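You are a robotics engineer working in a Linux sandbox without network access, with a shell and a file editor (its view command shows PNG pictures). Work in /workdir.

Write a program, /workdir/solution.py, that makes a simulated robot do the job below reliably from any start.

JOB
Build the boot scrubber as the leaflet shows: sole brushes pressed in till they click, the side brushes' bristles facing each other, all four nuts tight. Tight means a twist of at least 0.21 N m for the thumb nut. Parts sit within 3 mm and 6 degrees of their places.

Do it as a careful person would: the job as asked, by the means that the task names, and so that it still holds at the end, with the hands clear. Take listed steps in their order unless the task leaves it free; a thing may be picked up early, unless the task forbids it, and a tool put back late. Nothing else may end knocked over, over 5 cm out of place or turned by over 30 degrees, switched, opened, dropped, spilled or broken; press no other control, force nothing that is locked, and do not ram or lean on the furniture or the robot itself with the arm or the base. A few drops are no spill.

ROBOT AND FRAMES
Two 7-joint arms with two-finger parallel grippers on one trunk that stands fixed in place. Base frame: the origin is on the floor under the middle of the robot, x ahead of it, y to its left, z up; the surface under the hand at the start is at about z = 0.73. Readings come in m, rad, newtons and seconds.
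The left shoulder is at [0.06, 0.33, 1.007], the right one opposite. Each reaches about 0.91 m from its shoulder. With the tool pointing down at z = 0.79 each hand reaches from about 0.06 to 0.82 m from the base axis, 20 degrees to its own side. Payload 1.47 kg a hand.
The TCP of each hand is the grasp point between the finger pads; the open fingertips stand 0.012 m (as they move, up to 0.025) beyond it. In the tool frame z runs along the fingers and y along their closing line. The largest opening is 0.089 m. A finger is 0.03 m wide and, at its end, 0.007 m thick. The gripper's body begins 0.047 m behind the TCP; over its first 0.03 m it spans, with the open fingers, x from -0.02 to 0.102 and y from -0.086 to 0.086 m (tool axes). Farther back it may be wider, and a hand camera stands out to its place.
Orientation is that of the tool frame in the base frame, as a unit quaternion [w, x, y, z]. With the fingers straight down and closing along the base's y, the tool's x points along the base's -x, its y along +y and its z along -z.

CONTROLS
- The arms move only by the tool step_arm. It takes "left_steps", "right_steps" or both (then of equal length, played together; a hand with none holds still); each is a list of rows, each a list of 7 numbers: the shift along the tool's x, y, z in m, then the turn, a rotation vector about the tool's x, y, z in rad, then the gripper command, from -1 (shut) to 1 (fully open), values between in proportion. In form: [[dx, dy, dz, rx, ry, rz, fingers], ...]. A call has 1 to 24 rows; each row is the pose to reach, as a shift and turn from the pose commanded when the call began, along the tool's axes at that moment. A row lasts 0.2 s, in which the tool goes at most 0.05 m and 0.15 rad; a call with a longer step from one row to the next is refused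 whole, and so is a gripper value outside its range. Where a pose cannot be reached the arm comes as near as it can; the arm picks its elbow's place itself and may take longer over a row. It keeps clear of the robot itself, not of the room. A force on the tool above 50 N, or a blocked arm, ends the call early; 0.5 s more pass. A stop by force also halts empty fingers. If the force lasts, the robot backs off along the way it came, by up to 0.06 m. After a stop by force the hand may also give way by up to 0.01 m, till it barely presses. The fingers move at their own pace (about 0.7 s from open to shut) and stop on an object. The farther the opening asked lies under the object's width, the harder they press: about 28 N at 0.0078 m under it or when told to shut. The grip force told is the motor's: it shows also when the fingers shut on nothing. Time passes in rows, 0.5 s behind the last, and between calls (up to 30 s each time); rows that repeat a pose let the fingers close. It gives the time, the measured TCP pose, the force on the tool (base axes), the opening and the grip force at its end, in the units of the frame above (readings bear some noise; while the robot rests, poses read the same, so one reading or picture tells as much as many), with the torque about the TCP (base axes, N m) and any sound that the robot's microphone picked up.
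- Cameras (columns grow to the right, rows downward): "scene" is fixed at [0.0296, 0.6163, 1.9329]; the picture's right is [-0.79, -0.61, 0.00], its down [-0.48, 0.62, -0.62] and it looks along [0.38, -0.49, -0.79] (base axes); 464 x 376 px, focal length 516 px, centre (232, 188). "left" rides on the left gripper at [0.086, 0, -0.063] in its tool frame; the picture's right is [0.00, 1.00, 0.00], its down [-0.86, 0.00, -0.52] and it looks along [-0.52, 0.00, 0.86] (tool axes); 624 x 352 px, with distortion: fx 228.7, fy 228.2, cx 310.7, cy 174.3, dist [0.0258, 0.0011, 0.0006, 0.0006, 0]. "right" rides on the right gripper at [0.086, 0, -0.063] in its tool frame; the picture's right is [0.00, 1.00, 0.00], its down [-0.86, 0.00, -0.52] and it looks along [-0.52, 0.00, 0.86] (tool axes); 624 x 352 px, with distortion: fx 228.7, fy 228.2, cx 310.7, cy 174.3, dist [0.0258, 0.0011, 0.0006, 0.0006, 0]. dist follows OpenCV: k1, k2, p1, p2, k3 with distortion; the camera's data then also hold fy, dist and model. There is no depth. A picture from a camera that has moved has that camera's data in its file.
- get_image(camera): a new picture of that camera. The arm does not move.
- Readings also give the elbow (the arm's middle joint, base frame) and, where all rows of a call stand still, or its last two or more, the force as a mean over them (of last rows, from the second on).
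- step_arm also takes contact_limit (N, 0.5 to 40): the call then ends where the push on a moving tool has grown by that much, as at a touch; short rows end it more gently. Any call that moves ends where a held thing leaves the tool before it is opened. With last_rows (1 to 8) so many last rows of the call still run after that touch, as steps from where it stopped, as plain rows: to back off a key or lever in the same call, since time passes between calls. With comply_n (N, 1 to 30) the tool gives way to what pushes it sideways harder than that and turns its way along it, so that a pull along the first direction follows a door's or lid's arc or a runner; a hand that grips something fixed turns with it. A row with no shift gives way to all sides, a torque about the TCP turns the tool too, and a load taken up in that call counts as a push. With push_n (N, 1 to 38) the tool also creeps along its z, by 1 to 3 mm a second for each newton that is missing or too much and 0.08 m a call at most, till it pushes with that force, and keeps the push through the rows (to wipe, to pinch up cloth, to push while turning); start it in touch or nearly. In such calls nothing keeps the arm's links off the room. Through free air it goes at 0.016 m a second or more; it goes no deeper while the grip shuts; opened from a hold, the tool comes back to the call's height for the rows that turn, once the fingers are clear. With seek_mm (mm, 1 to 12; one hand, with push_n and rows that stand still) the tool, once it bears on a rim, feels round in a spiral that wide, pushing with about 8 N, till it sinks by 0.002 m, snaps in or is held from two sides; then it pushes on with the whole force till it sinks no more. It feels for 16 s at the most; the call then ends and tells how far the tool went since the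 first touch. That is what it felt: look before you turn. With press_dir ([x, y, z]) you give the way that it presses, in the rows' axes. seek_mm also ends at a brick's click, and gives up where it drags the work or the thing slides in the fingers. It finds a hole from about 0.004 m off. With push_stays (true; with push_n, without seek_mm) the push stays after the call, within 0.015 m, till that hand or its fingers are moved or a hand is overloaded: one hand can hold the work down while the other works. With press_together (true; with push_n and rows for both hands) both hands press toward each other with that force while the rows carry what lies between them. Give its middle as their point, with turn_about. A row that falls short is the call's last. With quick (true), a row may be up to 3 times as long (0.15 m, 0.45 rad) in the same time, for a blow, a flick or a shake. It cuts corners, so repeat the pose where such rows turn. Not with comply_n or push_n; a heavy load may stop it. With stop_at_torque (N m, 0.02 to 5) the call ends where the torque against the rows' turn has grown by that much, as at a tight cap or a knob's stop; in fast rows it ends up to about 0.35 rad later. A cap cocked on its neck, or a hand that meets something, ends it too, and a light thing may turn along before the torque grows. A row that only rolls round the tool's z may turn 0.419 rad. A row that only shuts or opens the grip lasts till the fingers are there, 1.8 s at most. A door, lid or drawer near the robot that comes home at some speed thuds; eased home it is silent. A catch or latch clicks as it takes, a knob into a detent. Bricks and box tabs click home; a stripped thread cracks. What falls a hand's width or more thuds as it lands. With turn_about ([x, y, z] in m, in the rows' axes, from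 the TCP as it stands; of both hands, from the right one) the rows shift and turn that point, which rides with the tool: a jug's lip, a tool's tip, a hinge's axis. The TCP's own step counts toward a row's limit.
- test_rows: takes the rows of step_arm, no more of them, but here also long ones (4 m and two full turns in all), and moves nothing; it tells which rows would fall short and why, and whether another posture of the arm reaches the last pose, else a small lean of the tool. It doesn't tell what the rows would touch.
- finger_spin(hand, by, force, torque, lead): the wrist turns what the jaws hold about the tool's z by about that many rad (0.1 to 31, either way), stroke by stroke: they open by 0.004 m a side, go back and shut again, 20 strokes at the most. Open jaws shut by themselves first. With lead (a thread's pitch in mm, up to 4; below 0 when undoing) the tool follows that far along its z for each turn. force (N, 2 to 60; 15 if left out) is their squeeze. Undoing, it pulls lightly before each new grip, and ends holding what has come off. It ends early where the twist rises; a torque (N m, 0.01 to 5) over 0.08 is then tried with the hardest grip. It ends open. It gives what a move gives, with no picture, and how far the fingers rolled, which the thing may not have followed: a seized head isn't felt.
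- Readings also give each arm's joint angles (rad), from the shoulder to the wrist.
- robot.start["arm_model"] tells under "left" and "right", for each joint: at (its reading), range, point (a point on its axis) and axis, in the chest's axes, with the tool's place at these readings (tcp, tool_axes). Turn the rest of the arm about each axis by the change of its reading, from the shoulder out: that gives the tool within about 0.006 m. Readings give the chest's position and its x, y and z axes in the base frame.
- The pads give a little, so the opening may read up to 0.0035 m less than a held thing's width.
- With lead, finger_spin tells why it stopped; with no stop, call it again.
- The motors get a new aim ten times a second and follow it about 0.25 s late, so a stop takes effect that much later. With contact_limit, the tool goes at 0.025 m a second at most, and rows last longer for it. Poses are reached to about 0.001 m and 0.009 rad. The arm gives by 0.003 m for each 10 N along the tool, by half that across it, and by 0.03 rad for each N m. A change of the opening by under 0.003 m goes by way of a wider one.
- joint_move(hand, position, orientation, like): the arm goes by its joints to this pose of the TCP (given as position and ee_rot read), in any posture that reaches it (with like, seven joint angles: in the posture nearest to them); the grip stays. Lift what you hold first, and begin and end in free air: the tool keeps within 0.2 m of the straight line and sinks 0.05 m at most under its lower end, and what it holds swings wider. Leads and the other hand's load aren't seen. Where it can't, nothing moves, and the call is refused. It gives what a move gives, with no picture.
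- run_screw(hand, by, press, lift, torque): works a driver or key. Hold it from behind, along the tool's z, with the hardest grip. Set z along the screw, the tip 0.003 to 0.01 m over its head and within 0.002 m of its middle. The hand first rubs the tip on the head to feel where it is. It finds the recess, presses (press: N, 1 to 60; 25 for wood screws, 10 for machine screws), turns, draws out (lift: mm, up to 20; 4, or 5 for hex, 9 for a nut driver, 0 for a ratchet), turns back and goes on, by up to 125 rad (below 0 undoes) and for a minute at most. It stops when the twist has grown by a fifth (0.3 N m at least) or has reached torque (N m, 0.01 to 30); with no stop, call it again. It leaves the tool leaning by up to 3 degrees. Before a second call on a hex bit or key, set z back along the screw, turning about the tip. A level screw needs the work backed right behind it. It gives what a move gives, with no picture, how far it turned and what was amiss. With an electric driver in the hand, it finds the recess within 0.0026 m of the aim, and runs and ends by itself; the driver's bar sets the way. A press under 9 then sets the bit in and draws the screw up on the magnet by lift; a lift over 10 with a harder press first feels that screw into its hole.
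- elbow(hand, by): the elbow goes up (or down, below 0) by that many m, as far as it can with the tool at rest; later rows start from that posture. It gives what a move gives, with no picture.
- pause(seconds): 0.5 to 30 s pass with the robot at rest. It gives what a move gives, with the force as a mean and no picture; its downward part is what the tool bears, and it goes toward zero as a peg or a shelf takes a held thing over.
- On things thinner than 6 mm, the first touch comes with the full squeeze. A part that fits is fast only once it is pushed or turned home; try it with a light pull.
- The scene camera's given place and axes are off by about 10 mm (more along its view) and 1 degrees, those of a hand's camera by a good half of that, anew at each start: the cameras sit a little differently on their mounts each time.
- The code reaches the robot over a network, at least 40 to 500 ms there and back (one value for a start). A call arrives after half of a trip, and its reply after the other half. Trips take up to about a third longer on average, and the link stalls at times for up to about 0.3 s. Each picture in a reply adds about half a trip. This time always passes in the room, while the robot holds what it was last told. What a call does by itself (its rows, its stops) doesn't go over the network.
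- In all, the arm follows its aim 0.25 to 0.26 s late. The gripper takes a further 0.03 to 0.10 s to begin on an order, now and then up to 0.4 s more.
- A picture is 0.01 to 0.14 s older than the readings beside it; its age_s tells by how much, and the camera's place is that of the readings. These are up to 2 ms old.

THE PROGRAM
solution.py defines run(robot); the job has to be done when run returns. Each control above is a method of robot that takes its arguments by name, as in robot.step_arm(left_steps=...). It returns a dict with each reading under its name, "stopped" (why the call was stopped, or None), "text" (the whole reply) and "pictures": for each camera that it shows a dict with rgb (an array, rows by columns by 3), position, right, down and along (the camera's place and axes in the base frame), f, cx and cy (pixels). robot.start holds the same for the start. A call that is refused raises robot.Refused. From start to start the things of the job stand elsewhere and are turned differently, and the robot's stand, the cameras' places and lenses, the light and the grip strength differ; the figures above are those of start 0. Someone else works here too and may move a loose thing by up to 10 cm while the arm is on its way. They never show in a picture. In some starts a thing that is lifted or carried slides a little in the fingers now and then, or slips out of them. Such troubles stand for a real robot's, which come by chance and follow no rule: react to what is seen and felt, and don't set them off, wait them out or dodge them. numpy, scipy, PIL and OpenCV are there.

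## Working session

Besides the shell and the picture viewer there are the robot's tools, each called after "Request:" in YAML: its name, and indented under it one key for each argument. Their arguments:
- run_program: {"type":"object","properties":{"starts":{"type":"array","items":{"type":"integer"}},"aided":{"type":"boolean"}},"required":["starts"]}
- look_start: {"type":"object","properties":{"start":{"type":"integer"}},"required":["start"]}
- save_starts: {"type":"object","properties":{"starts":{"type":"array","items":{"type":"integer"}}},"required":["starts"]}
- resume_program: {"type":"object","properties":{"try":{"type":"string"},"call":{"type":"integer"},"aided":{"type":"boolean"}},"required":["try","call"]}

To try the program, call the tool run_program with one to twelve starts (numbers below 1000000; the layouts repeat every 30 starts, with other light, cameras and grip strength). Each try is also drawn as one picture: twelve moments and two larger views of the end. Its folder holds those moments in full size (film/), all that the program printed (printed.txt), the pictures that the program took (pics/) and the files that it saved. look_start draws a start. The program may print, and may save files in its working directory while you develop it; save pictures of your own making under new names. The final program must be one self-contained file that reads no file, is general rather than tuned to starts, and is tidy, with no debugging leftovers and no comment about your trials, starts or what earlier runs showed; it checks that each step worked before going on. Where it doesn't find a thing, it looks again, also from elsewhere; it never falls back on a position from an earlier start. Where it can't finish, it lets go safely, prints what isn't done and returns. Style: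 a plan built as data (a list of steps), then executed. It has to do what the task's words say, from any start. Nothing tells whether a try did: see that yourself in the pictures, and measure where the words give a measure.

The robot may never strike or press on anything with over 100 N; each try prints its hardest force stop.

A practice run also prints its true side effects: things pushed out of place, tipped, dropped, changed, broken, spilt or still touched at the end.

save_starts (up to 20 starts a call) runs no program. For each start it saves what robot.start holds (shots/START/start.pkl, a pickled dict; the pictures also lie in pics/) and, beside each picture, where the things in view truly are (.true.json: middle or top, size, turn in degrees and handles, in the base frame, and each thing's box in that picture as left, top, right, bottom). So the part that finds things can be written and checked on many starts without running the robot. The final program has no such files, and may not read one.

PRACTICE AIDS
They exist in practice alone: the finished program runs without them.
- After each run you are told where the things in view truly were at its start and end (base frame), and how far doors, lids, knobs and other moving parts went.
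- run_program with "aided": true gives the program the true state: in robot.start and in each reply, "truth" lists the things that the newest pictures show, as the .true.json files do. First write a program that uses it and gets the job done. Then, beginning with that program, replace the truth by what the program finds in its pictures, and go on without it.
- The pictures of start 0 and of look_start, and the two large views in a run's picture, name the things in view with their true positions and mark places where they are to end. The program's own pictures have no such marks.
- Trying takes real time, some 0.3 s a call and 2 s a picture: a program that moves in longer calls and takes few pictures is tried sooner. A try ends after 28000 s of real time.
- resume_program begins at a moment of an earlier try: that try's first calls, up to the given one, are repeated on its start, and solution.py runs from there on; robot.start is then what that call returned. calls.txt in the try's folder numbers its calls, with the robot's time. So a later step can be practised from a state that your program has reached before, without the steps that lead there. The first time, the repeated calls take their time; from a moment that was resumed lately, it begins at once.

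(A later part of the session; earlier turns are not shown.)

```bash
cd /workdir; cat runs/007_start24/printed.txt | cut -c1-420
```

```text
(515, -5) [array([0.621, 0.179, 0.764]), array([0.366, 0.163, 0.764]), array([0.331, 0.056, 0.764]), array([0.31 , 0.143, 0.764])] [array([ 0.332, -0.121,  0.75 ]), array([ 0.466, -0.192,  0.75 ]), array([ 0.335, -0.202,  0.75 ])]
3 jm r t=2.5 p=[ 0.4004 -0.3297  0.9996] F=[-0.4  0.3  0.5] M=[0.02, -0.01, -0.03] gap=0.0887 gf=0.0
      err [ 0.4  0.3 -0.4] [ 4.2  1.4 -2.8]
4 jm l t=4.2 p=[0.6209 0.1789 0.9099] F=[-0.3  0.7 -0.6] M=[-0.06, 0.01, -0.02] gap=0.0888 gf=0.2
      err [-0.1 -0.1 -0.1] [ 0.  4. -4.]
5 grip l t=5.5 p=[0.6207 0.1792 0.91  ] F=[-0.2  0.1 -0.3] M=[-0.01, 0.01, 0.0] gap=0.0354 gf=0.1
7 go l t=6.8 p=[0.6226 0.1785 0.828 ] F=[-0.7 -0.7 -0.5] M=[0.03, 0.03, 0.0] gap=0.0354 gf=0.0
      err [ 1.6 -0.5  1.5] [ 0.  0. -4.]
9 go l t=8.5 p=[0.6219 0.1781 0.7959] F=[-0.9  0.2  0.1] M=[0.02, -0.01, -0.01] gap=0.0354 gf=0.0
      err [ 0.9 -0.9 -0.6] [ 0.  0. -4.]
12 grip l t=10.0 p=[0.6219 0.1782 0.796 ] F=[ 1.1 -0.1  0. ] M=[0.0, -0.05, -0.01] gap=0.0194 gf=25.1
15 go l t=11.4 p=[0.6229 0.1796 0.9113] F=[ 1.  -0.3  0. ] M=[-0.02, 0.0, -0.03] gap=0.0194 gf=24.7
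      err [1.9 0.6 1.3] [ 0.  2. -4.]
21 jm l t=14.7 p=[0.4516 0.0884 0.9359] F=[-0.3  0.  -0.8] M=[0.01, 0.0, 0.0] gap=0.0194 gf=24.6
      err [-0.4 -0.1 -0.1] [ 2.8  2.8 -5.7]
23 go l t=16.1 p=[0.4521 0.0874 0.9123] F=[ 0.8 -0.7 -0.2] M=[0.01, 0.03, 0.01] gap=0.0194 gf=25.1
      err [ 0.1 -1.1  0.3] [ 1.4 -1.4  2.8]
27 touch l t=17.9 p=[0.453  0.0887 0.9048] F=[ 0.7  0.  -0.9] M=[0.02, 0.01, 0.01] gap=0.0194 gf=25.1
    >> stopped in row 5 (left hand): the force on the tool changed by as much as was asked; the commanded pose now lies on the row's line, as far along as the tool got
      err [1.  0.2 6.8] [ 1.4 -1.4  2.8]
   over seat [ 1.      0.2    97.8328]
59 seek l t=28.4 p=[0.4499 0.0878 0.8249] F=[ 0.   0.1 -0.9] M=[0.04, 0.01, 0.01] gap=0.0188 gf=25.0
    >> the left tool went since the first touch: [-0.004, -0.0003, -0.0799]
   over seat [-2.1    -0.7    17.9328]
63 grip l t=29.7 p=[0.45   0.0878 0.825 ] F=[-0.2  0.7 -0.1] M=[0.01, 0.02, -0.01] gap=0.0338 gf=0.2
64 go l t=31.2 p=[0.4501 0.0897 0.9198] F=[-0.3  0.2 -0.3] M=[0.01, 0.04, -0.01] gap=0.0337 gf=0.0
      err [ 0.1  1.9 -0.2] 
66 jm l t=32.5 p=[0.3664 0.1634 0.9097] F=[-1.   0.   0.3] M=[-0.05, -0.01, -0.02] gap=0.034 gf=0.0
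      err [ 0.4  0.4 -0.3] [ 2.8 -0.   0. ]
67 grip l t=33.9 p=[0.3654 0.1628 0.91  ] F=[ 0.1 -0.2 -0.2] M=[-0.05, 0.03, -0.01] gap=0.0361 gf=0.0
69 go l t=35.2 p=[0.3664 0.1655 0.8285] F=[ 0.3 -0.9  1.4] M=[0.02, 0.02, -0.02] gap=0.0361 gf=0.1
      err [0.4 2.5 2. ] [0.  2.8 0. ]
70 go l t=36.8 p=[0.3669 0.1637 0.7978] F=[0.8 0.2 0.6] M=[-0.04, 0.02, 0.0] gap=0.0361 gf=0.2
      err [0.9 0.7 1.3] [-1.4  1.4  0. ]
74 grip l t=38.2 p=[0.3669 0.1637 0.798 ] F=[-0.2  0.3  0.2] M=[-0.05, -0.02, 0.02] gap=0.02 gf=25.1
77 go l t=39.6 p=[0.3654 0.1641 0.9105] F=[0.1 0.3 0.3] M=[-0.01, 0.02, 0.01] gap=0.02 gf=24.7
      err [-0.6  1.1  0.5] [0.  2.8 0. ]
81 jm l t=41.8 p=[0.5822 0.0884 0.9351] F=[ 0.9  0.  -0.3] M=[0.01, 0.02, 0.0] gap=0.02 gf=24.4
      err [ 0.2 -0.1 -0.9] [-1.4  1.4  1.4]
83 go l t=43.0 p=[0.584  0.0867 0.9102] F=[-0.1 -0.4 -0.3] M=[0.01, -0.03, 0.01] gap=0.02 gf=25.0
      err [ 2.  -1.8 -1.8] [-1.4  1.4  0. ]
89 touch l t=44.9 p=[0.5834 0.0877 0.9066] F=[ 0.2 -0.5  0.2] M=[0.0, -0.01, 0.01] gap=0.02 gf=25.0
    >> stopped in row 4 (left hand): the force on the tool changed by as much as was asked; the commanded pose now lies on the row's line, as far along as the tool got
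      err [ 1.4 -0.8  8.6] [-1.4  1.4  0. ]
   over seat [ 1.4    -0.8    99.6328]
118 seek l t=55.4 p=[0.5802 0.0885 0.8264] F=[-0.8  0.1 -0.2] M=[0.05, -0.01, 0.01] gap=0.02 gf=25.0
    >> the left tool went since the first touch: [-0.0034, 0.0008, -0.0802]
   over seat [-1.8     0.     19.4328]
122 grip l t=56.7 p=[0.5803 0.0885 0.8265] F=[ 0.3  0.6 -0.3] M=[0.03, -0.02, -0.01] gap=0.0339 gf=0.0
123 go l t=58.2 p=[0.5794 0.0893 0.9196] F=[-0.3  0.3 -0.7] M=[0.0, 0.0, 0.0] gap=0.0339 gf=0.0
      err [-0.9  0.8 -0.4] 
125 jm l t=60.1 p=[0.4    0.33   0.9994] F=[0.3 0.1 0.7] M=[0.02, -0.01, 0.02] gap=0.0339 gf=0.1
      err [ 0.   0.  -0.6] [0.  0.  2.8]
127 jm r t=61.8 p=[ 0.5478 -0.2852  0.9095] F=[-0.7 -0.6  0. ] M=[0.0, 0.0, 0.01] gap=0.0887 gf=0.1
      err [-0.2 -0.2 -0.5] [-0.   2.8 -0. ]
128 grip r t=62.9 p=[ 0.548  -0.2852  0.9096] F=[ 0.  -0.3  0.4] M=[-0.02, 0.01, 0.0] gap=0.0747 gf=0.1
130 go r t=64.4 p=[ 0.5481 -0.2838  0.8136] F=[-0.5 -0.8 -0.4] M=[0.0, 0.03, -0.01] gap=0.0747 gf=0.0
      err [ 0.1  1.2 -0.1] [-0.   2.8 -0. ]
134 go r t=66.5 p=[ 0.5508 -0.2843  0.7857] F=[ 2.1 -0.4  3.4] M=[0.01, -0.12, -0.05] gap=0.0776 gf=2.1
      err [2.8 0.7 2. ] [-1.4 -7.1 -0. ]
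142 grip r t=68.9 p=[ 0.5488 -0.2837  0.784 ] F=[-0.5 -0.6  3.1] M=[0.01, 0.05, 0.05] gap=0.0307 gf=16.3
145 go r t=69.9 p=[ 0.5508 -0.2846  0.8092] F=[ 0.7 -0.7  3.4] M=[-0.01, 0.07, -0.01] gap=0.0307 gf=16.6
    >> stopped in row 3 (right hand): the held thing left the tool; the commanded pose is now the measured one
      err [   2.8    0.4 -110.8] [  0.  -14.1  -0. ]
gap 0.0307
152 jm r t=73.5 p=[0.5168 0.0868 0.9224] F=[ 0.2 -0.1 -0.4] M=[0.01, 0.0, 0.0] gap=0.0307 gf=15.8
      err [-0.2  0.7 -0.3] [-4. -0.  2.]
153 go r t=74.8 p=[0.5168 0.0851 0.898 ] F=[-0.5  0.8  0. ] M=[0.0, 0.0, 0.0] gap=0.0307 gf=16.3
      err [-0.2 -1.  -0.7] [-2. -0.  2.]
156 touch r t=76.7 p=[0.5168 0.0865 0.8849] F=[-0.2 -0.3  0.4] M=[0.02, -0.05, -0.01] gap=0.0307 gf=16.0
      err [-0.2  0.4  0.2] [-2. -0.  2.]
   over seat [-0.2     0.35   46.2028]
159 home r t=79.3 p=[0.5182 0.0865 0.8349] F=[-0.8  0.2 -0.4] M=[0.01, 0.0, 0.02] gap=0.0307 gf=16.1
      err [ 1.2  0.4 -0.8] [-2. -0.  2.]
   over seat [ 1.2     0.35   -3.7972]
161 grip r t=80.8 p=[0.5181 0.0866 0.8352] F=[-0.7  0.1 -0.2] M=[-0.03, -0.01, -0.01] gap=0.07 gf=0.0
164 go r t=82.3 p=[0.5194 0.0858 0.9196] F=[-0.4  0.2  0.3] M=[-0.03, 0.02, 0.02] gap=0.07 gf=0.1
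      err [ 1.3 -0.8 -0.4] 
166 jm r t=85.0 p=[ 0.332  -0.1209  0.9101] F=[ 1.1 -0.2  0.2] M=[-0.02, -0.02, 0.0] gap=0.07 gf=0.1
      err [0.  0.1 0.1] [-0.   2.8 -0. ]
167 grip r t=86.2 p=[ 0.3321 -0.121   0.9101] F=[0.3 0.  0.8] M=[0.02, 0.02, -0.03] gap=0.0451 gf=0.2
169 go r t=87.8 p=[ 0.3326 -0.1217  0.7992] F=[ 0.1 -1.2  0. ] M=[0.0, 0.0, -0.01] gap=0.0451 gf=0.1
      err [ 0.6 -0.7 -1.5] [-1.4  4.2 -0. ]
171 go r t=89.5 p=[ 0.3321 -0.1205  0.7701] F=[-0.8  0.7 -0.1] M=[0.03, -0.02, 0.01] gap=0.0451 gf=0.1
      err [ 0.1  0.5 -0.6] [-2.8  2.8 -0. ]
174 grip r t=91.0 p=[ 0.332  -0.1205  0.7701] F=[ 0.2 -0.2  0. ] M=[-0.01, -0.03, 0.0] gap=0.0289 gf=24.9
177 go r t=92.7 p=[ 0.3309 -0.1213  0.9078] F=[-1.  -0.4  0. ] M=[0.0, 0.01, -0.03] gap=0.0289 gf=24.7
      err [-1.1 -0.3 -2.2] [-1.4  4.2 -0. ]
184 jm r t=95.5 p=[0.4525 0.088  0.9201] F=[0.4 0.3 0.6] M=[0.01, -0.02, -0.03] gap=0.0282 gf=24.7
      err [ 0.5 -0.5  0.1] [-2.8  2.8 -0. ]
188 go r t=97.8 p=[0.4524 0.0881 0.8854] F=[0.6 0.4 0.7] M=[0.01, -0.01, 0.02] gap=0.0282 gf=24.9
      err [ 0.4 -0.4  0.7] 
195 touch r t=99.8 p=[0.4521 0.0896 0.8788] F=[ 0.5 -0.3 -0.4] M=[0.0, -0.03, 0.01] gap=0.0282 gf=24.6
    >> stopped in row 6 (right hand): the force on the tool changed by as much as was asked; the commanded pose now lies on the row's line, as far along as the tool got
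      err [0.1 1.1 5.1] 
   over top [ 0.1     1.1    -0.8826]
213 seek r t=105.1 p=[0.4501 0.0887 0.8719] F=[ 0.7 -0.7  0.9] M=[0.04, -0.01, -0.04] gap=0.0282 gf=24.6
    >> the right tool went since the first touch: [-0.0022, -0.0012, -0.0067] | stopped in row 3 (right hand): it sank and bears again, or is held from two sides; the commanded pose is now the measured one
   over top [-1.9     0.2    -7.7826]
266 spin r t=124.3 p=[0.4506 0.0888 0.8707] F=[ 0.3  0.5 -0.8] M=[0.01, 0.0, 0.0] gap=0.0421 gf=0.0
    >> fingers rolled: 6.301 | strokes: 3
   over top [-1.4     0.3    -8.9826] [ 1.056  0.456 -0.272  1.735  0.136  0.977  2.321]
409 spin r t=186.5 p=[0.4497 0.0882 0.8677] F=[-0.1  0.2 -0.3] M=[-0.01, 0.0, 0.01] gap=0.0421 gf=0.2
    >> fingers rolled: 16.581 | strokes: 6
   over top [ -2.3     -0.3    -11.9826] [ 1.367  0.534 -0.648  1.728  0.361  1.012  3.06 ]
564 spin r t=254.2 p=[0.451  0.0881 0.8633] F=[ 0.3 -0.6  0.1] M=[-0.01, -0.01, 0.02] gap=0.0421 gf=0.1
    >> fingers rolled: 14.975 | strokes: 7 | stopped: the twist at the wrist rose to the torque asked for
   over top [ -1.      -0.4    -16.3826] [ 1.007  0.466 -0.218  1.731  0.11   0.972  1.58 ]
568 grip r t=255.8 p=[0.451  0.0881 0.8634] F=[ 0.3 -0.1 -0.1] M=[-0.01, 0.01, -0.02] gap=0.0449 gf=0.0
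569 go r t=256.9 p=[0.4519 0.0881 0.9176] F=[-0.5 -0.2 -0.1] M=[0.03, 0.02, -0.02] gap=0.0449 gf=0.1
      err [ 0.9  0.  -2.4] 
575 jm r t=261.1 p=[ 0.4661 -0.1917  0.9105] F=[-0.3  0.2  0.2] M=[-0.01, -0.04, 0.0] gap=0.0449 gf=0.2
      err [0.1 0.3 0.5] [-1.4 -4.2 -1.4]
576 grip r t=262.0 p=[ 0.4662 -0.1915  0.9104] F=[ 0.   0.6 -0.1] M=[-0.01, 0.03, 0.04] gap=0.0449 gf=0.1
578 go r t=263.5 p=[ 0.466  -0.1922  0.7998] F=[ 0.2 -0.1  0.5] M=[0.0, -0.02, -0.02] gap=0.0449 gf=0.1
      err [ 0.  -0.2 -0.9] [-1.4 -4.2 -1.4]
581 go r t=265.1 p=[ 0.469  -0.1887  0.7805] F=[-4.   0.2 18.3] M=[1.74, -0.02, 0.39] gap=0.0449 gf=0.0
      err [3.  3.3 9.8] [ 53.7 -17.   14.1]
587 grip r t=266.7 p=[ 0.4713 -0.1892  0.7832] F=[-1.8 -1.1 23.6] M=[-0.09, 0.0, -0.06] gap=0.016 gf=25.5
589 go r t=267.9 p=[ 0.4684 -0.1923  0.8152] F=[0.6 0.5 3.6] M=[-0.03, 0.1, 0.0] gap=0.0002 gf=20.8
    >> stopped in row 3 (right hand): the held thing left the tool; the commanded pose is now the measured one
      err [  2.4  -0.3 -94.8] [  5.7 -11.3  -1.4]
593 jm r t=270.5 p=[0.5819 0.089  0.9192] F=[ 1.  -0.3 -0.3] M=[0.03, 0.01, 0.0] gap=0.0002 gf=20.3
      err [-0.1  0.5 -0.8] [-5.7 -0.   1.4]
595 go r t=272.0 p=[0.5806 0.0874 0.8831] F=[0.2 0.3 0.6] M=[-0.01, -0.02, -0.01] gap=0.0002 gf=20.5
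      err [-1.4 -1.1 -1.6] 
599 touch r t=274.5 p=[0.5829 0.0888 0.8752] F=[-0.1 -0.3  1.7] M=[-0.02, 0.04, -0.03] gap=0.0002 gf=20.3
    >> stopped in row 6 (right hand): the force on the tool changed by as much as was asked; the commanded pose now lies on the row's line, as far along as the tool got
      err [0.9 0.3 1.5] 
   over top [ 0.9     0.3    -4.4826]
633 seek r t=292.0 p=[0.5842 0.0882 0.8753] F=[-0.9  2.8  6.3] M=[0.06, 0.02, -0.04] gap=0.0002 gf=20.4
    >> the right tool went since the first touch: [0.0012, -0.0006, -0.0001]
   over top [ 2.2    -0.3    -4.3826]
637 spin r t=294.2 p=[0.584  0.088  0.8764] F=[-1.1  0.3  0. ] M=[0.01, -0.01, -0.01] gap=0.0002 gf=19.9
    >> fingers rolled: 0.0 | strokes: 0 | stopped: the jaws are shut, and hold nothing
   over top [ 2.     -0.5    -3.2826] [ 0.677  0.798 -0.007  1.14   0.005  1.201 -0.897]
639 grip r t=295.7 p=[0.584  0.088  0.8766] F=[0.  0.1 1.4] M=[0.0, -0.01, -0.05] gap=0.0452 gf=0.1
640 go r t=296.8 p=[0.5848 0.0869 0.9203] F=[ 0.  -0.2 -0.4] M=[0.01, 0.0, -0.04] gap=0.0452 gf=0.1
      err [ 0.8 -1.1  0.3] 
```

```bash
cd /workdir; cat runs/007_start19/printed.txt | cut -c1-330 | sed -n '30,200p'; ls runs/007_start19
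```

```text
37 grip l t=24.3 p=[0.3977 0.081  0.9096] F=[-0.3 -0.2  0.2] M=[0.0, -0.04, 0.0] gap=0.0361 gf=0.0
39 go l t=25.6 p=[0.397 0.081 0.827] F=[-0.5 -0.3 -0.3] M=[0.02, 0.01, -0.03] gap=0.0361 gf=0.0
      err [-1.   0.   0.5] [ 0.   0.  -2.8]
40 go l t=27.3 p=[0.3973 0.0807 0.7964] F=[0.8 0.6 0.2] M=[0.02, 0.01, 0.01] gap=0.0361 gf=0.1
      err [-0.7 -0.3 -0.1] [-0.  -2.8 -2.8]
44 grip l t=28.9 p=[0.3974 0.0807 0.7967] F=[0.1 0.  1.1] M=[0.03, -0.01, 0.03] gap=0.0189 gf=27.8
47 go l t=30.4 p=[0.3976 0.0813 0.907 ] F=[ 0.1  0.6 -0.7] M=[0.0, 0.01, -0.02] gap=0.0189 gf=28.0
      err [-0.4  0.3 -3. ] [ 0.   0.  -2.8]
52 jm l t=32.7 p=[ 0.5798 -0.0128  0.9358] F=[ 0.1  0.  -0.6] M=[0.0, 0.04, 0.0] gap=0.0189 gf=28.0
      err [-0.2  0.2 -0.2] [-0.  -2.8 -2.8]
54 go l t=34.0 p=[ 0.5805 -0.0121  0.9124] F=[-0.1 -0.4 -0.8] M=[-0.01, -0.05, 0.0] gap=0.0189 gf=27.7
      err [0.5 0.9 0.4] [-0.  -2.8 -2.8]
58 touch l t=36.0 p=[ 0.5805 -0.0132  0.899 ] F=[-0.9 -0.1 -0.6] M=[-0.06, -0.01, 0.04] gap=0.0189 gf=27.7
      err [ 0.5 -0.2  1. ] [-0.  -2.8 -2.8]
   over seat [ 0.5    -0.2    92.0328]
62 home l t=37.5 p=[ 0.5808 -0.0136  0.8913] F=[0.2 0.4 0.4] M=[0.02, 0.0, 0.0] gap=0.0189 gf=27.8
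    >> stopped in row 2 (left hand): the force on the tool changed by as much as was asked; the commanded pose now lies on the row's line, as far along as the tool got
      err [ 0.8 -0.6 87.3] [-1.4 -1.4 -2.8]
   over seat [ 0.8    -0.6    84.3328]
67 grip l t=38.9 p=[ 0.5808 -0.0136  0.8912] F=[ 0.6  0.  -0.1] M=[0.01, 0.01, 0.0] gap=0.0337 gf=0.1
68 go l t=39.9 p=[ 0.5821 -0.0145  0.9216] F=[-0.2  0.1  0.1] M=[-0.02, 0.02, -0.01] gap=0.0337 gf=0.0
      err [ 1.3 -0.9  1.6] 
71 jm l t=42.3 p=[0.3996 0.33   0.9997] F=[0.1 0.2 0.7] M=[0.03, 0.0, 0.02] gap=0.0337 gf=0.0
      err [-0.4  0.  -0.3] [-1.4 -1.4 -1.4]
72 jm r t=44.0 p=[ 0.5478 -0.385   0.9096] F=[-0.6  0.   0. ] M=[0.02, -0.01, -0.02] gap=0.0887 gf=0.0
      err [-0.2  0.  -0.4] [-4.2  1.4 -2.8]
73 grip r t=45.1 p=[ 0.5478 -0.3846  0.9098] F=[-0.4  0.1  0.3] M=[0.01, 0.0, -0.01] gap=0.0747 gf=0.1
75 go r t=46.6 p=[ 0.5471 -0.3817  0.8138] F=[ 0.  -0.1  0.1] M=[-0.03, -0.01, 0.0] gap=0.0747 gf=0.0
      err [-0.9  3.3  0.1] [-2.8 -0.  -1.4]
77 go r t=48.3 p=[ 0.5482 -0.3838  0.7827] F=[-0.5  0.   0.3] M=[-0.01, 0.02, 0.03] gap=0.0747 gf=0.1
      err [ 0.2  1.2 -1. ] [-2.8 -0.  -1.4]
82 grip r t=50.4 p=[ 0.5479 -0.3837  0.7827] F=[-1.   1.1  1.2] M=[0.31, 0.03, 0.04] gap=0.0507 gf=28.0
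86 go r t=52.1 p=[ 0.5457 -0.3857  0.9185] F=[ 0.3  0.9 -1.4] M=[0.0, -0.02, -0.05] gap=0.0507 gf=27.4
      err [-2.3 -0.7 -1.5] [-4.2  1.4 -2.8]
gap 0.0507
94 jm r t=55.8 p=[ 0.5151 -0.0251  0.9226] F=[-0.3  0.7 -1.4] M=[-0.03, -0.02, -0.02] gap=0.0507 gf=27.2
      err [ 0.1  0.2 -0.1] [6. 2. 6.]
96 go r t=57.2 p=[ 0.5155 -0.0254  0.8985] F=[ 0.   0.8 -1.8] M=[0.0, -0.01, -0.01] gap=0.0507 gf=27.8
      err [ 0.5 -0.1 -0.2] [ 0.  0. -2.]
100 touch r t=59.2 p=[ 0.5157 -0.0251  0.8843] F=[-0.5 -0.7 -1.8] M=[-0.05, -0.01, 0.07] gap=0.0507 gf=28.1
      err [ 0.7  0.2 -0.4] [ 0.  0. -2.]
   over seat [ 0.7     0.25   45.6028]
106 home r t=61.8 p=[ 0.5152 -0.0261  0.8381] F=[-0.4  1.9 -0.9] M=[0.02, 0.05, 0.03] gap=0.0507 gf=28.5
      err [ 0.2 -0.8  2.4] [ 2.  2. -2.]
   over seat [ 0.2    -0.75   -0.5972]
110 grip r t=63.4 p=[ 0.5153 -0.0268  0.838 ] F=[-0.2  0.2  0. ] M=[-0.03, -0.01, 0.02] gap=0.0703 gf=0.1
112 go r t=64.7 p=[ 0.5143 -0.028   0.9221] F=[-0.2  0.3  0.8] M=[-0.01, 0.01, 0.01] gap=0.0703 gf=0.0
      err [-1.  -1.2  2.1] 
115 jm r t=68.4 p=[ 0.3402 -0.4137  0.9097] F=[0.5 0.4 0.4] M=[0.04, -0.03, 0.0] gap=0.0703 gf=0.0
      err [ 0.2  0.3 -0.3] [-4.2  1.4 -0. ]
116 grip r t=69.5 p=[ 0.3405 -0.4136  0.91  ] F=[-0.3 -0.4  0. ] M=[0.01, 0.02, -0.04] gap=0.0451 gf=0.1
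118 go r t=70.9 p=[ 0.34   -0.4163  0.801 ] F=[ 0.3 -0.7  0.1] M=[-0.01, -0.04, -0.04] gap=0.0451 gf=0.1
      err [ 0.  -2.3  0.3] [ 1.4  1.4 -0. ]
120 go r t=72.6 p=[ 0.3411 -0.4148  0.77  ] F=[ 0.  -0.7 -0.7] M=[0.02, -0.04, 0.0] gap=0.0451 gf=0.0
      err [ 1.1 -0.8 -0.7] [ 2.8  0.  -0. ]
123 grip r t=74.2 p=[ 0.3411 -0.4147  0.77  ] F=[-0.3 -0.2 -0.8] M=[0.01, 0.02, 0.02] gap=0.0294 gf=27.9
126 go r t=75.9 p=[ 0.3393 -0.4128  0.9105] F=[0.3 0.2 0. ] M=[-0.01, 0.0, 0.05] gap=0.0294 gf=28.2
      err [-0.7  1.2  0.5] [ 2.8  0.  -0. ]
133 jm r t=79.0 p=[ 0.4496 -0.014   0.9206] F=[-0.4  0.4 -0.4] M=[0.03, 0.04, 0.02] gap=0.0294 gf=28.0
      err [-0.4 -1.   0.6] [ 2.8  0.  -0. ]
136 go r t=81.2 p=[ 0.4495 -0.0142  0.8854] F=[ 0.   0.6 -0.4] M=[0.0, 0.0, -0.01] gap=0.0294 gf=27.9
      err [-0.5 -1.2  0.7] 
142 touch r t=83.5 p=[ 0.4503 -0.013   0.8771] F=[ 0.2 -0.6  0.4] M=[-0.01, -0.01, -0.02] gap=0.0294 gf=27.9
    >> stopped in row 6 (right hand): the force on the tool changed by as much as was asked; the commanded pose now lies on the row's line, as far along as the tool got
      err [ 0.3 -0.   3.4] 
   over top [ 0.3    -0.     -2.5826]
186 spin r t=102.8 p=[ 0.45   -0.0132  0.8759] F=[-0.7  0.1  1.2] M=[-0.01, -0.02, 0.01] gap=0.0446 gf=0.2
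    >> fingers rolled: 6.301 | strokes: 3
   over top [ 0.     -0.2    -3.7826] [ 0.815  0.218 -0.14   2.047  0.042  0.881  2.241]
321 spin r t=172.8 p=[ 0.45   -0.0125  0.874 ] F=[1.1 0.1 0.6] M=[0.02, 0.01, 0.02] gap=0.0446 gf=0.0
    >> fingers rolled: 19.373 | strokes: 7
   over top [ 0.      0.5    -5.6826] [ 0.684  0.211  0.002  2.063 -0.009  0.857  2.812]
443 spin r t=232.7 p=[ 0.45   -0.0134  0.8714] F=[-0.2 -0.6 -0.3] M=[0.02, 0.0, -0.04] gap=0.044 gf=0.0
    >> fingers rolled: 15.533 | strokes: 6
   over top [ 0.     -0.4    -8.2826] [ 0.648  0.22   0.042  2.058 -0.031  0.862  2.655]
484 spin r t=253.0 p=[ 0.4495 -0.0131  0.8714] F=[0.1 0.3 0.1] M=[-0.01, -0.03, 0.03] gap=0.0421 gf=0.0
    >> fingers rolled: 0.367 | strokes: 2 | stopped: the twist at the wrist rose to the torque asked for
   over top [-0.5    -0.1    -8.2826] [ 0.387  0.229  0.312  2.059 -0.101  0.862  0.11 ]
488 grip r t=254.7 p=[ 0.4495 -0.0131  0.8714] F=[0.7 0.6 0.3] M=[0.03, 0.01, 0.01] gap=0.0445 gf=0.1
489 go r t=255.8 p=[ 0.4494 -0.0103  0.9202] F=[ 0.4 -0.2  0.5] M=[0.02, -0.01, -0.01] gap=0.0445 gf=0.1
      err [-0.1  2.8  0.2] 
494 jm r t=258.3 p=[ 0.305  -0.1886  0.9098] F=[-0.1 -0.6 -0.3] M=[0.03, -0.03, 0.01] gap=0.0445 gf=0.0
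      err [ 0.  -0.6 -0.2] [ 1.4 -4.2  2.8]
495 grip r t=259.1 p=[ 0.3048 -0.1881  0.9099] F=[ 0.   0.  -0.7] M=[-0.02, 0.04, -0.01] gap=0.0445 gf=0.0
496 go r t=260.6 p=[ 0.3036 -0.187   0.8   ] F=[-0.8  0.5  0.2] M=[0.02, -0.04, -0.01] gap=0.0445 gf=0.1
      err [-1.4  1.  -0.7] [-4.2  1.4 -0. ]
498 go r t=262.4 p=[ 0.3043 -0.1873  0.7706] F=[-0.6  0.8 -0.9] M=[0.0, -0.01, -0.02] gap=0.0445 gf=0.1
      err [-0.7  0.7 -0.1] [-1.4  1.4  2.8]
502 grip r t=263.9 p=[ 0.3044 -0.1872  0.7707] F=[ 1.5  0.3 -0.5] M=[-0.04, 0.02, -0.02] gap=0.0288 gf=27.6
505 go r t=265.6 p=[ 0.3073 -0.1867  0.9093] F=[ 0.5  0.3 -0.2] M=[0.0, 0.04, 0.01] gap=0.0288 gf=27.5
      err [ 2.3  1.3 -0.7] [-2.8 -0.   2.8]
511 jm r t=268.4 p=[ 0.5806 -0.0127  0.9194] F=[0.8 0.2 0.5] M=[0.03, 0.04, -0.02] gap=0.0288 gf=27.7
      err [ 0.6  0.3 -0.6] [-2.8 -0.   2.8]
514 go r t=269.9 p=[ 0.5799 -0.012   0.8843] F=[-0.3  0.   0.3] M=[-0.01, 0.03, -0.01] gap=0.0288 gf=28.2
      err [-0.1  1.  -0.4] 
520 touch r t=272.1 p=[ 0.5802 -0.0127  0.8774] F=[ 0.1  0.1 -0.8] M=[0.03, 0.0, -0.03] gap=0.0288 gf=27.6
    >> stopped in row 6 (right hand): the force on the tool changed by as much as was asked; the commanded pose now lies on the row's line, as far along as the tool got
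      err [0.2 0.3 3.7] 
   over top [ 0.2     0.3    -2.2826]
566 spin r t=291.3 p=[ 0.5803 -0.0133  0.8775] F=[0.7 0.  1.6] M=[-0.04, 0.02, -0.04] gap=0.0428 gf=0.0
    >> fingers rolled: 6.301 | strokes: 3
   over top [ 0.3    -0.3    -2.1826] [ 0.827  0.579 -0.363  1.541  0.234  1.065  1.997]
650 spin r t=351.4 p=[ 0.5796 -0.0132  0.8743] F=[-0.8 -0.1 -0.3] M=[-0.03, -0.02, 0.01] gap=0.0418 gf=0.0
    >> fingers rolled: 16.581 | strokes: 6
   over top [-0.4    -0.2    -5.3826] [ 0.836  0.572 -0.365  1.566  0.227  1.035  2.878]
732 spin r t=411.1 p=[ 0.58   -0.0127  0.8724] F=[ 0.  -0.2 -0.2] M=[0.0, -0.03, -0.01] gap=0.0418 gf=0.0
    >> fingers rolled: 15.882 | strokes: 6
   over top [-0.      0.3    -7.2826] [ 0.843  0.576 -0.367  1.569  0.216  1.025  3.068]
780 spin r t=444.9 p=[ 0.58   -0.0127  0.8725] F=[-0.9 -0.3 -0.1] M=[-0.01, -0.04, 0.0] gap=0.0418 gf=0.0
    >> fingers rolled: 3.979 | strokes: 4 | stopped: the twist at the wrist rose to the torque asked for
   over top [-0.      0.3    -7.1826] [ 0.405  0.552  0.183  1.574 -0.124  1.011  0.143]
782 grip r t=446.6 p=[ 0.58   -0.0127  0.8725] F=[-0.3 -0.3  0.9] M=[-0.01, 0.01, 0.02] gap=0.0446 gf=0.0
783 go r t=447.7 p=[ 0.5819 -0.0143  0.9191] F=[ 0.2  1.  -0.7] M=[0.0, 0.02, 0.01] gap=0.0446 gf=0.0
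      err [ 1.9 -1.6 -0.9] 
calls.txt
film
film.png
nut0_0.pkl
nut0_1.pkl
nut0_2.pkl
nut0_3.pkl
nut0_4.pkl
nut0_s0.pkl
nut0_s1.pkl
nut0_s2.pkl
nut0_s3.pkl
nut1_0.pkl
nut1_1.pkl
nut1_2.pkl
nut1_3.pkl
nut1_4.pkl
nut1_s0.pkl
nut1_s1.pkl
nut1_s2.pkl
nut1_s3.pkl
pics
printed.txt
side_0.pkl
side_1.pkl
side_2.pkl
side_3.pkl
sl0_0.pkl
sl0_1.pkl
sl0_2.pkl
sl0_3.pkl
sl1_0.pkl
sl1_1.pkl
sl1_2.pkl
sl1_3.pkl
solution.py
```

```bash
cd /workdir; cat runs/007_start28/printed.txt | cut -c1-400; echo; cat runs/007_start4/printed.txt | cut -c1-400 | grep -A4 -E "touch|seek|home"
```

```text
(515, -55) [array([0.44 , 0.089, 0.764]), array([0.385, 0.132, 0.764]), array([0.337, 0.106, 0.764]), array([0.305, 0.196, 0.764])] [array([ 0.321, -0.065,  0.75 ]), array([ 0.308, -0.312,  0.75 ]), array([ 0.457, -0.223,  0.75 ])]
2 jm r t=2.3 p=[ 0.4005 -0.3303  0.9995] F=[ 0.1 -0.1  0.5] M=[-0.01, 0.0, -0.04] gap=0.0887 gf=0.0
      err [ 0.5 -0.3 -0.5] [ 1.4  1.4 -0. ]
4 jm l t=4.2 p=[0.4301 0.2307 0.91  ] F=[-0.4 -0.9  0.2] M=[0.01, -0.02, 0.01] gap=0.0885 gf=0.0
      err [ 0.1 -0.3  0. ] [-2.9 -0.2 -2.8]
5 grip l t=5.4 p=[0.4301 0.231  0.9099] F=[-0.1 -0.1  0.5] M=[-0.03, 0.01, 0.0] gap=0.0519 gf=0.0
7 go l t=6.8 p=[0.4298 0.23   0.8023] F=[0.7 0.4 0.2] M=[0.0, 0.02, -0.01] gap=0.0519 gf=0.1
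      err [-0.2 -1.   0.2] [-2.9  2.6 -3. ]
8 go l t=8.4 p=[0.4296 0.2309 0.7723] F=[-0.6 -0.6  0. ] M=[0.0, -0.02, -0.02] gap=0.0519 gf=0.1
      err [-0.4 -0.1  0.2] [-2.9 -0.2 -2.8]
12 grip l t=9.8 p=[0.4299 0.2311 0.7724] F=[0.5 0.1 0.1] M=[0.01, 0.0, -0.01] gap=0.0361 gf=27.5
15 go l t=11.4 p=[0.4299 0.2294 0.9091] F=[-0.1  0.4 -0.4] M=[0.02, -0.03, -0.01] gap=0.0361 gf=27.8
      err [-0.1 -1.6 -0.9] [-2.9 -0.2 -2.8]
19 jm l t=13.8 p=[ 0.4526 -0.0452  0.9091] F=[ 0.3  0.  -1.3] M=[-0.02, -0.01, 0.0] gap=0.0361 gf=28.0
      err [ 0.6  1.8 -0.9] [ 2.7  5.6 -0.4]
22 go l t=16.3 p=[ 0.4521 -0.0466  0.7962] F=[ 0.6  0.2 -0.3] M=[0.0, -0.04, 0.01] gap=0.0361 gf=27.8
      err [0.1 0.4 0.1] [ 1.3  1.4 -0.1]
27 touch l t=17.9 p=[ 0.4521 -0.0466  0.79  ] F=[0.  0.5 0.1] M=[0.03, -0.02, 0.03] gap=0.0361 gf=27.9
    >> stopped in row 4 (left hand): the force on the tool changed by as much as was asked; the commanded pose now lies on the row's line, as far along as the tool got
      err [0.1 0.4 7.9] [ 4.2  1.4 -0.1]
   over seat [0.1    0.4    7.8983]
37 seek l t=21.2 p=[ 0.4528 -0.0489  0.7805] F=[-1.   0.4 -0.6] M=[0.02, 0.05, -0.02] gap=0.0361 gf=27.9
    >> the left tool went since the first touch: [0.0006, -0.0018, -0.0086] | heard: snap | stopped in row 3 (left hand): it sank and bears again, or is held from two sides; the commanded pose is now the measured one
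   over seat [ 0.8    -1.9    -1.6017]
40 grip l t=22.4 p=[ 0.4529 -0.0489  0.7805] F=[ 0.1 -0.4  0.4] M=[0.01, -0.01, -0.01] gap=0.0459 gf=0.0
41 go l t=24.0 p=[ 0.454  -0.0488  0.9204] F=[ 0.4  0.  -0.3] M=[0.0, 0.0, 0.03] gap=0.0459 gf=0.1
      err [1.1 0.1 0.4] 
44 jm l t=26.2 p=[0.5998 0.2494 0.91  ] F=[-0.5 -0.5 -0.6] M=[-0.03, 0.0, 0.01] gap=0.0459 gf=0.0
      err [-0.2 -0.6  0. ] [-0.  -2.8 -2.8]
45 grip l t=27.9 p=[0.5997 0.2493 0.91  ] F=[ 0.7 -0.2  0.2] M=[0.0, 0.03, 0.0] gap=0.0519 gf=0.0
46 go l t=29.3 p=[0.5994 0.249  0.8045] F=[ 0.3 -0.9  0.1] M=[-0.01, 0.01, 0.0] gap=0.0519 gf=0.1
      err [-0.6 -1.  -0.6] [ 0.   0.  -2.8]
48 go l t=30.9 p=[0.5997 0.2497 0.7749] F=[ 0.1  0.5 -0.3] M=[-0.02, 0.02, 0.0] gap=0.0519 gf=0.0
      err [-0.3 -0.3 -0.2] [-0.  -2.8 -2.8]
53 grip l t=32.8 p=[0.5997 0.2497 0.7749] F=[ 0.3  0.3 -0.6] M=[-0.01, 0.01, 0.01] gap=0.036 gf=27.7
55 go l t=34.4 p=[0.5986 0.2492 0.9095] F=[ 0.3  0.1 -1.2] M=[0.02, 0.0, -0.02] gap=0.036 gf=27.8
      err [-1.4 -0.8 -0.5] [ 0.   0.  -2.8]
59 jm l t=35.8 p=[ 0.576  -0.0281  0.9099] F=[0.9 0.5 0.2] M=[0.0, 0.02, -0.01] gap=0.036 gf=27.9
      err [ 0.  -0.1 -0.1] [ 2.8 -0.  -2.8]
61 go l t=37.6 p=[ 0.5779 -0.0279  0.7991] F=[ 0.6 -0.2 -0.8] M=[0.02, 0.02, -0.04] gap=0.036 gf=27.9
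      err [ 1.9  0.1 -0. ] [ 0.   0.  -2.8]
66 touch l t=39.2 p=[ 0.5763 -0.028   0.7927] F=[ 0.5 -1.1 -0.3] M=[0.01, 0.03, -0.01] gap=0.036 gf=27.9
    >> stopped in row 4 (left hand): the force on the tool changed by as much as was asked; the commanded pose now lies on the row's line, as far along as the tool got
      err [ 0.3 -0.   7.6] [ 0.   0.  -2.8]
   over seat [ 0.3    -0.      7.5983]
75 seek l t=42.1 p=[ 0.577  -0.0302  0.7846] F=[ 1.  -1.4 -0.8] M=[0.05, 0.05, 0.02] gap=0.036 gf=28.3
    >> the left tool went since the first touch: [0.0, -0.0021, -0.0079] | heard: snap | stopped in row 3 (left hand): it sank and bears again, or is held from two sides; the commanded pose is now the measured one
   over seat [ 1.     -2.2    -0.5017]
78 grip l t=43.3 p=[ 0.577  -0.0302  0.7845] F=[ 0.2 -0.4  0.1] M=[-0.02, 0.01, 0.0] gap=0.0458 gf=0.0
80 go l t=45.0 p=[ 0.5777 -0.0303  0.9195] F=[-0.8 -1.1 -0.6] M=[-0.01, 0.03, -0.01] gap=0.0458 gf=0.0
      err [ 0.7 -0.1 -0.5] 
81 grip l t=46.1 p=[ 0.577  -0.0309  0.9201] F=[-0.7 -0.5  0.5] M=[0.04, -0.01, -0.01] gap=0.0 gf=22.8
83 go l t=47.3 p=[ 0.5766 -0.0544  0.8406] F=[ 0.  -0.4  1. ] M=[0.01, -0.01, -0.02] gap=0.0 gf=22.8
      err [-0.4  0.6  0.6] [-2.8  0.  -2.8]
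89 go l t=50.0 p=[ 0.5763 -0.0555  0.8164] F=[-0.3  0.6  1.2] M=[0.03, 0.01, 0.03] gap=0.0 gf=21.7
    >> stopped in row 10 (left hand): the force on the tool changed by as much as was asked; the commanded pose now lies on the row's line, as far along as the tool got
      err [-0.7 -0.5 21.4] [-2.8  0.  -2.8]
92 go l t=51.7 p=[ 0.5152 -0.0537  0.9211] F=[0.  0.3 0.3] M=[-0.01, -0.01, 0.06] gap=0.0 gf=23.0
      err [0.2 1.3 1.1] 
95 jm l t=54.3 p=[0.4003 0.3291 1.0002] F=[ 0.  -0.5 -0.8] M=[0.01, 0.0, -0.02] gap=0.0 gf=22.9
      err [ 0.3 -0.9  0.2] [1.4 1.4 0. ]
97 jm r t=55.4 p=[ 0.4102 -0.3553  0.9098] F=[-0.2 -0.3  0.9] M=[0.0, 0.01, -0.01] gap=0.0887 gf=0.1
      err [ 0.2 -0.3 -0.2] [1.4 1.4 2.8]
98 grip r t=56.6 p=[ 0.4099 -0.3553  0.9101] F=[-0.4  0.3 -0.1] M=[0.0, 0.02, 0.04] gap=0.0243 gf=0.0
100 go r t=57.8 p=[ 0.4086 -0.3541  0.8234] F=[-1.1  1.   0.1] M=[0.02, 0.0, 0.01] gap=0.0243 gf=0.0
      err [-1.4  0.9  0.6] [1.4 4.2 2.8]
101 go r t=59.4 p=[ 0.4097 -0.3548  0.7941] F=[-0.4 -0.5  0.2] M=[-0.04, 0.01, -0.02] gap=0.0243 gf=0.0
      err [-0.3  0.2  1.3] [1.4 1.4 2.8]
105 grip r t=60.7 p=[ 0.4099 -0.3549  0.7942] F=[-0.2 -0.1  0.4] M=[0.05, -0.05, -0.04] gap=0.0061 gf=27.3
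109 go r t=62.2 p=[ 0.4087 -0.3577  0.9102] F=[ 0.5 -0.1 -3. ] M=[-0.01, 0.02, -0.02] gap=0.0061 gf=27.7
      err [-1.3 -2.7  0.2] [1.4 1.4 2.8]
114 jm r t=64.2 p=[ 0.3941 -0.0522  0.9101] F=[-0.7  0.3 -2.8] M=[0.01, 0.01, -0.01] gap=0.0061 gf=27.8
      err [0.1 0.8 0.1] [-4.2 -1.4  2.8]
117 go r t=65.8 p=[ 0.3961 -0.0525  0.8278] F=[ 0.3 -0.4 -3.4] M=[0.01, 0.01, 0.0] gap=0.0061 gf=27.5
      err [ 2.1  0.5 -1. ] [-4.2 -1.4  2.8]
123 touch r t=67.4 p=[ 0.3951 -0.052   0.824 ] F=[-0.7  0.4 -2.7] M=[0.0, 0.03, 0.0] gap=0.0061 gf=27.4
    >> stopped in row 4 (right hand): the force on the tool changed by as much as was asked; the commanded pose now lies on the row's line, as far along as the tool got
      err [1.1 1.  9.2] [ 4.2 -4.2  2.8]
   over seat [ 1.1    1.    21.237]
132 seek r t=70.2 p=[ 0.3943 -0.0535  0.8139] F=[ 0.9 -0.7 -1.4] M=[-0.1, 0.0, -0.02] gap=0.0061 gf=27.2
    >> the right tool went since the first touch: [-0.0008, -0.0015, -0.0088] | stopped in row 3 (right hand): it sank and bears again, or is held from two sides; the commanded pose is now the measured one
   over seat [ 0.3   -0.5   11.137]
136 grip r t=71.3 p=[ 0.3955 -0.053   0.8138] F=[ 0.1 -1.2  0.6] M=[-0.03, -0.04, -0.01] gap=0.0249 gf=0.0
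139 go r t=72.8 p=[ 0.3961 -0.0533  0.9219] F=[-1.2 -0.7 -0.7] M=[0.0, -0.06, 0.0] gap=0.0249 gf=0.1
      err [ 0.6 -0.3  1.9] 
143 jm r t=75.2 p=[ 0.4802 -0.3541  0.9098] F=[-0.8 -0.3  0.3] M=[-0.02, -0.02, 0.0] gap=0.0249 gf=0.0
      err [ 0.2  0.9 -0.2] [ 0.  -2.8  1.4]
145 grip r t=76.8 p=[ 0.4799 -0.3555  0.9096] F=[-0.2  0.1  0.1] M=[0.01, 0.01, 0.04] gap=0.0249 gf=0.1
147 go r t=78.0 p=[ 0.4806 -0.3555  0.8222] F=[ 0.7 -0.1  0.7] M=[0.0, -0.02, 0.0] gap=0.0249 gf=0.1
      err [ 0.6 -0.5 -0.6] [-0.   2.8  1.4]
149 go r t=79.6 p=[ 0.4798 -0.3553  0.7925] F=[ 0.5 -0.1  0.5] M=[0.0, 0.04, -0.01] gap=0.0249 gf=0.1
      err [-0.2 -0.3 -0.3] [0.  0.  1.4]
153 grip r t=80.9 p=[ 0.4799 -0.3553  0.7926] F=[0.2 0.4 0.4] M=[-0.02, 0.02, -0.04] gap=0.0059 gf=27.7
157 go r t=82.5 p=[ 0.4801 -0.3557  0.9086] F=[ 0.2 -0.6 -3.2] M=[-0.03, -0.03, 0.01] gap=0.0059 gf=27.4
      err [ 0.1 -0.7 -1.4] [-0.   2.8  1.4]
163 jm r t=85.3 p=[ 0.634  -0.0544  0.91  ] F=[-0.3  0.4 -2.9] M=[0.01, 0.0, -0.02] gap=0.0059 gf=27.4
      err [ 0.  -1.4  0. ] [-0.   2.8  1.4]
167 go r t=87.7 p=[ 0.6352 -0.0527  0.829 ] F=[ 0.1  0.1 -3. ] M=[0.01, -0.01, -0.01] gap=0.0059 gf=27.5
      err [1.2 0.3 0.2] [0.  0.  1.4]
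173 touch r t=89.4 p=[ 0.6343 -0.0526  0.822 ] F=[ 0.  -0.4 -2.2] M=[0.04, 0.05, 0.01] gap=0.0059 gf=27.5
    >> stopped in row 5 (right hand): the force on the tool changed by as much as was asked; the commanded pose now lies on the row's line, as far along as the tool got
      err [0.3 0.4 7.2] [5.7 0.  2.8]
   over seat [ 0.3    0.4   19.237]
182 seek r t=92.3 p=[ 0.6345 -0.0546  0.8119] F=[ 0.5 -0.7 -1.2] M=[0.14, 0.0, 0.11] gap=0.0059 gf=26.8
    >> the right tool went since the first touch: [-0.001, -0.0021, -0.0089] | stopped in row 3 (right hand): it sank and bears again, or is held from two sides; the commanded pose is now the measured one
   over seat [ 0.5   -1.6    9.137]
186 grip r t=93.5 p=[ 0.6347 -0.0544  0.8119] F=[0.8 0.5 0.1] M=[0.03, -0.01, -0.02] gap=0.0243 gf=0.1
189 go r t=94.9 p=[ 0.6335 -0.0562  0.9193] F=[ 0.4 -0.2 -0.2] M=[-0.03, 0.02, -0.01] gap=0.0243 gf=0.0
      err [-1.2 -1.8 -0.7] 

30 touch l t=20.7 p=[ 0.403  -0.0489  0.7877] F=[ 0.1  0.7 -1. ] M=[0.03, 0.01, -0.02] gap=0.0359 gf=21.4
    >> stopped in row 5 (left hand): the force on the tool changed by as much as was asked; the commanded pose now lies on the row's line, as far along as the tool got
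      err [0.  0.1 5.6] [-0.1 -2.8  0.2]
   over seat [0.     0.1    5.5983]
36 seek l t=22.7 p=[ 0.403  -0.0486  0.7824] F=[ 0.4 -0.9  0.5] M=[-0.01, 0.0, -0.03] gap=0.0359 gf=21.5
    >> the left tool went since the first touch: [-0.0002, 0.0003, -0.0008] | heard: snap | stopped in row 3 (left hand): it sank and bears again, or is held from two sides; the commanded pose is now the measured one
   over seat [0.     0.4    0.2983]
39 grip l t=24.2 p=[ 0.403  -0.0486  0.7824] F=[ 0.2 -0.1 -0.6] M=[-0.02, -0.02, -0.01] gap=0.0463 gf=0.0
42 go l t=25.9 p=[ 0.4021 -0.0488  0.9197] F=[ 0.9  0.5 -1.3] M=[-0.01, 0.0, 0.0] gap=0.0463 gf=0.1
      err [-0.9 -0.2 -0.3] 
--
71 touch l t=44.4 p=[ 0.527  -0.03    0.7858] F=[-1.  -0.3 -1.4] M=[-0.02, -0.06, -0.01] gap=0.0361 gf=21.2
    >> heard: snap | stopped in row 5 (left hand): the force on the tool changed by as much as was asked; the commanded pose now lies on the row's line, as far along as the tool got
      err [0.  0.  0.7] [-1.4 -1.4  0. ]
   over seat [0.     0.     0.6983]
109 seek l t=57.9 p=[ 0.5272 -0.0305  0.7847] F=[-2.2  1.2  0.7] M=[0.01, 0.01, 0.0] gap=0.0361 gf=20.8
    >> the left tool went since the first touch: [0.0, -0.0004, -0.0015] | stopped in row 3 (left hand): it sank and bears again, or is held from two sides; the commanded pose is now the measured one
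   over seat [ 0.2    -0.5    -0.4017]
113 grip l t=59.4 p=[ 0.5272 -0.0304  0.7847] F=[-0.2  0.1 -0.2] M=[0.01, 0.01, -0.04] gap=0.0464 gf=0.0
115 go l t=61.1 p=[ 0.5265 -0.0303  0.9191] F=[-0.2  0.5  0.8] M=[-0.01, 0.0, -0.03] gap=0.0464 gf=0.0
      err [-0.7  0.1 -0.9] 
--
161 touch r t=87.7 p=[ 0.3448 -0.0545  0.8247] F=[ 0.3 -0.7 -4. ] M=[0.02, 0.02, 0.01] gap=0.006 gf=20.8
    >> stopped in row 3 (right hand): the force on the tool changed by as much as was asked; the commanded pose now lies on the row's line, as far along as the tool got
      err [-0.2  0.5  9.9] [ 0.  -2.8 -1.4]
   over seat [-0.2    0.5   21.937]
170 seek r t=90.9 p=[ 0.3452 -0.0555  0.8064] F=[-0.7 -0.3 -0.6] M=[0.19, 0.07, 0.07] gap=0.006 gf=20.6
    >> the right tool went since the first touch: [-0.0003, -0.0004, -0.0174] | stopped in row 3 (right hand): it sank and bears again, or is held from two sides; the commanded pose is now the measured one
   over seat [ 0.2   -0.5    3.637]
175 grip r t=92.4 p=[ 0.3456 -0.0553  0.8065] F=[-0.2 -0.4  0.7] M=[-0.01, -0.04, -0.01] gap=0.0245 gf=0.1
177 go r t=93.9 p=[ 0.345  -0.0552  0.9193] F=[0.  0.  0.5] M=[-0.02, 0.0, 0.0] gap=0.0245 gf=0.0
      err [-0.6  0.1 -0.7] 
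--
215 touch r t=111.5 p=[ 0.5854 -0.0556  0.8154] F=[-0.8  0.5 -3.1] M=[0.02, 0.02, 0.01] gap=0.006 gf=20.8
      err [ 0.4 -0.6  0.6] [-0.   2.8 -0. ]
   over seat [ 0.4   -0.6   12.637]
218 home r t=112.8 p=[ 0.5855 -0.055   0.8029] F=[ 0.2 -0.1  2.8] M=[-0.23, -0.01, -0.04] gap=0.006 gf=20.7
      err [0.5 0.  3.1] [ 1.4 -1.4 -0. ]
   over seat [0.5   0.    0.137]
224 grip r t=114.7 p=[ 0.585  -0.055   0.8029] F=[0.4 0.1 0. ] M=[-0.01, 0.01, 0.01] gap=0.0249 gf=0.0
227 go r t=116.4 p=[ 0.5846 -0.0552  0.9204] F=[-1.1 -0.2 -0.1] M=[-0.01, 0.04, -0.03] gap=0.0249 gf=0.0
```

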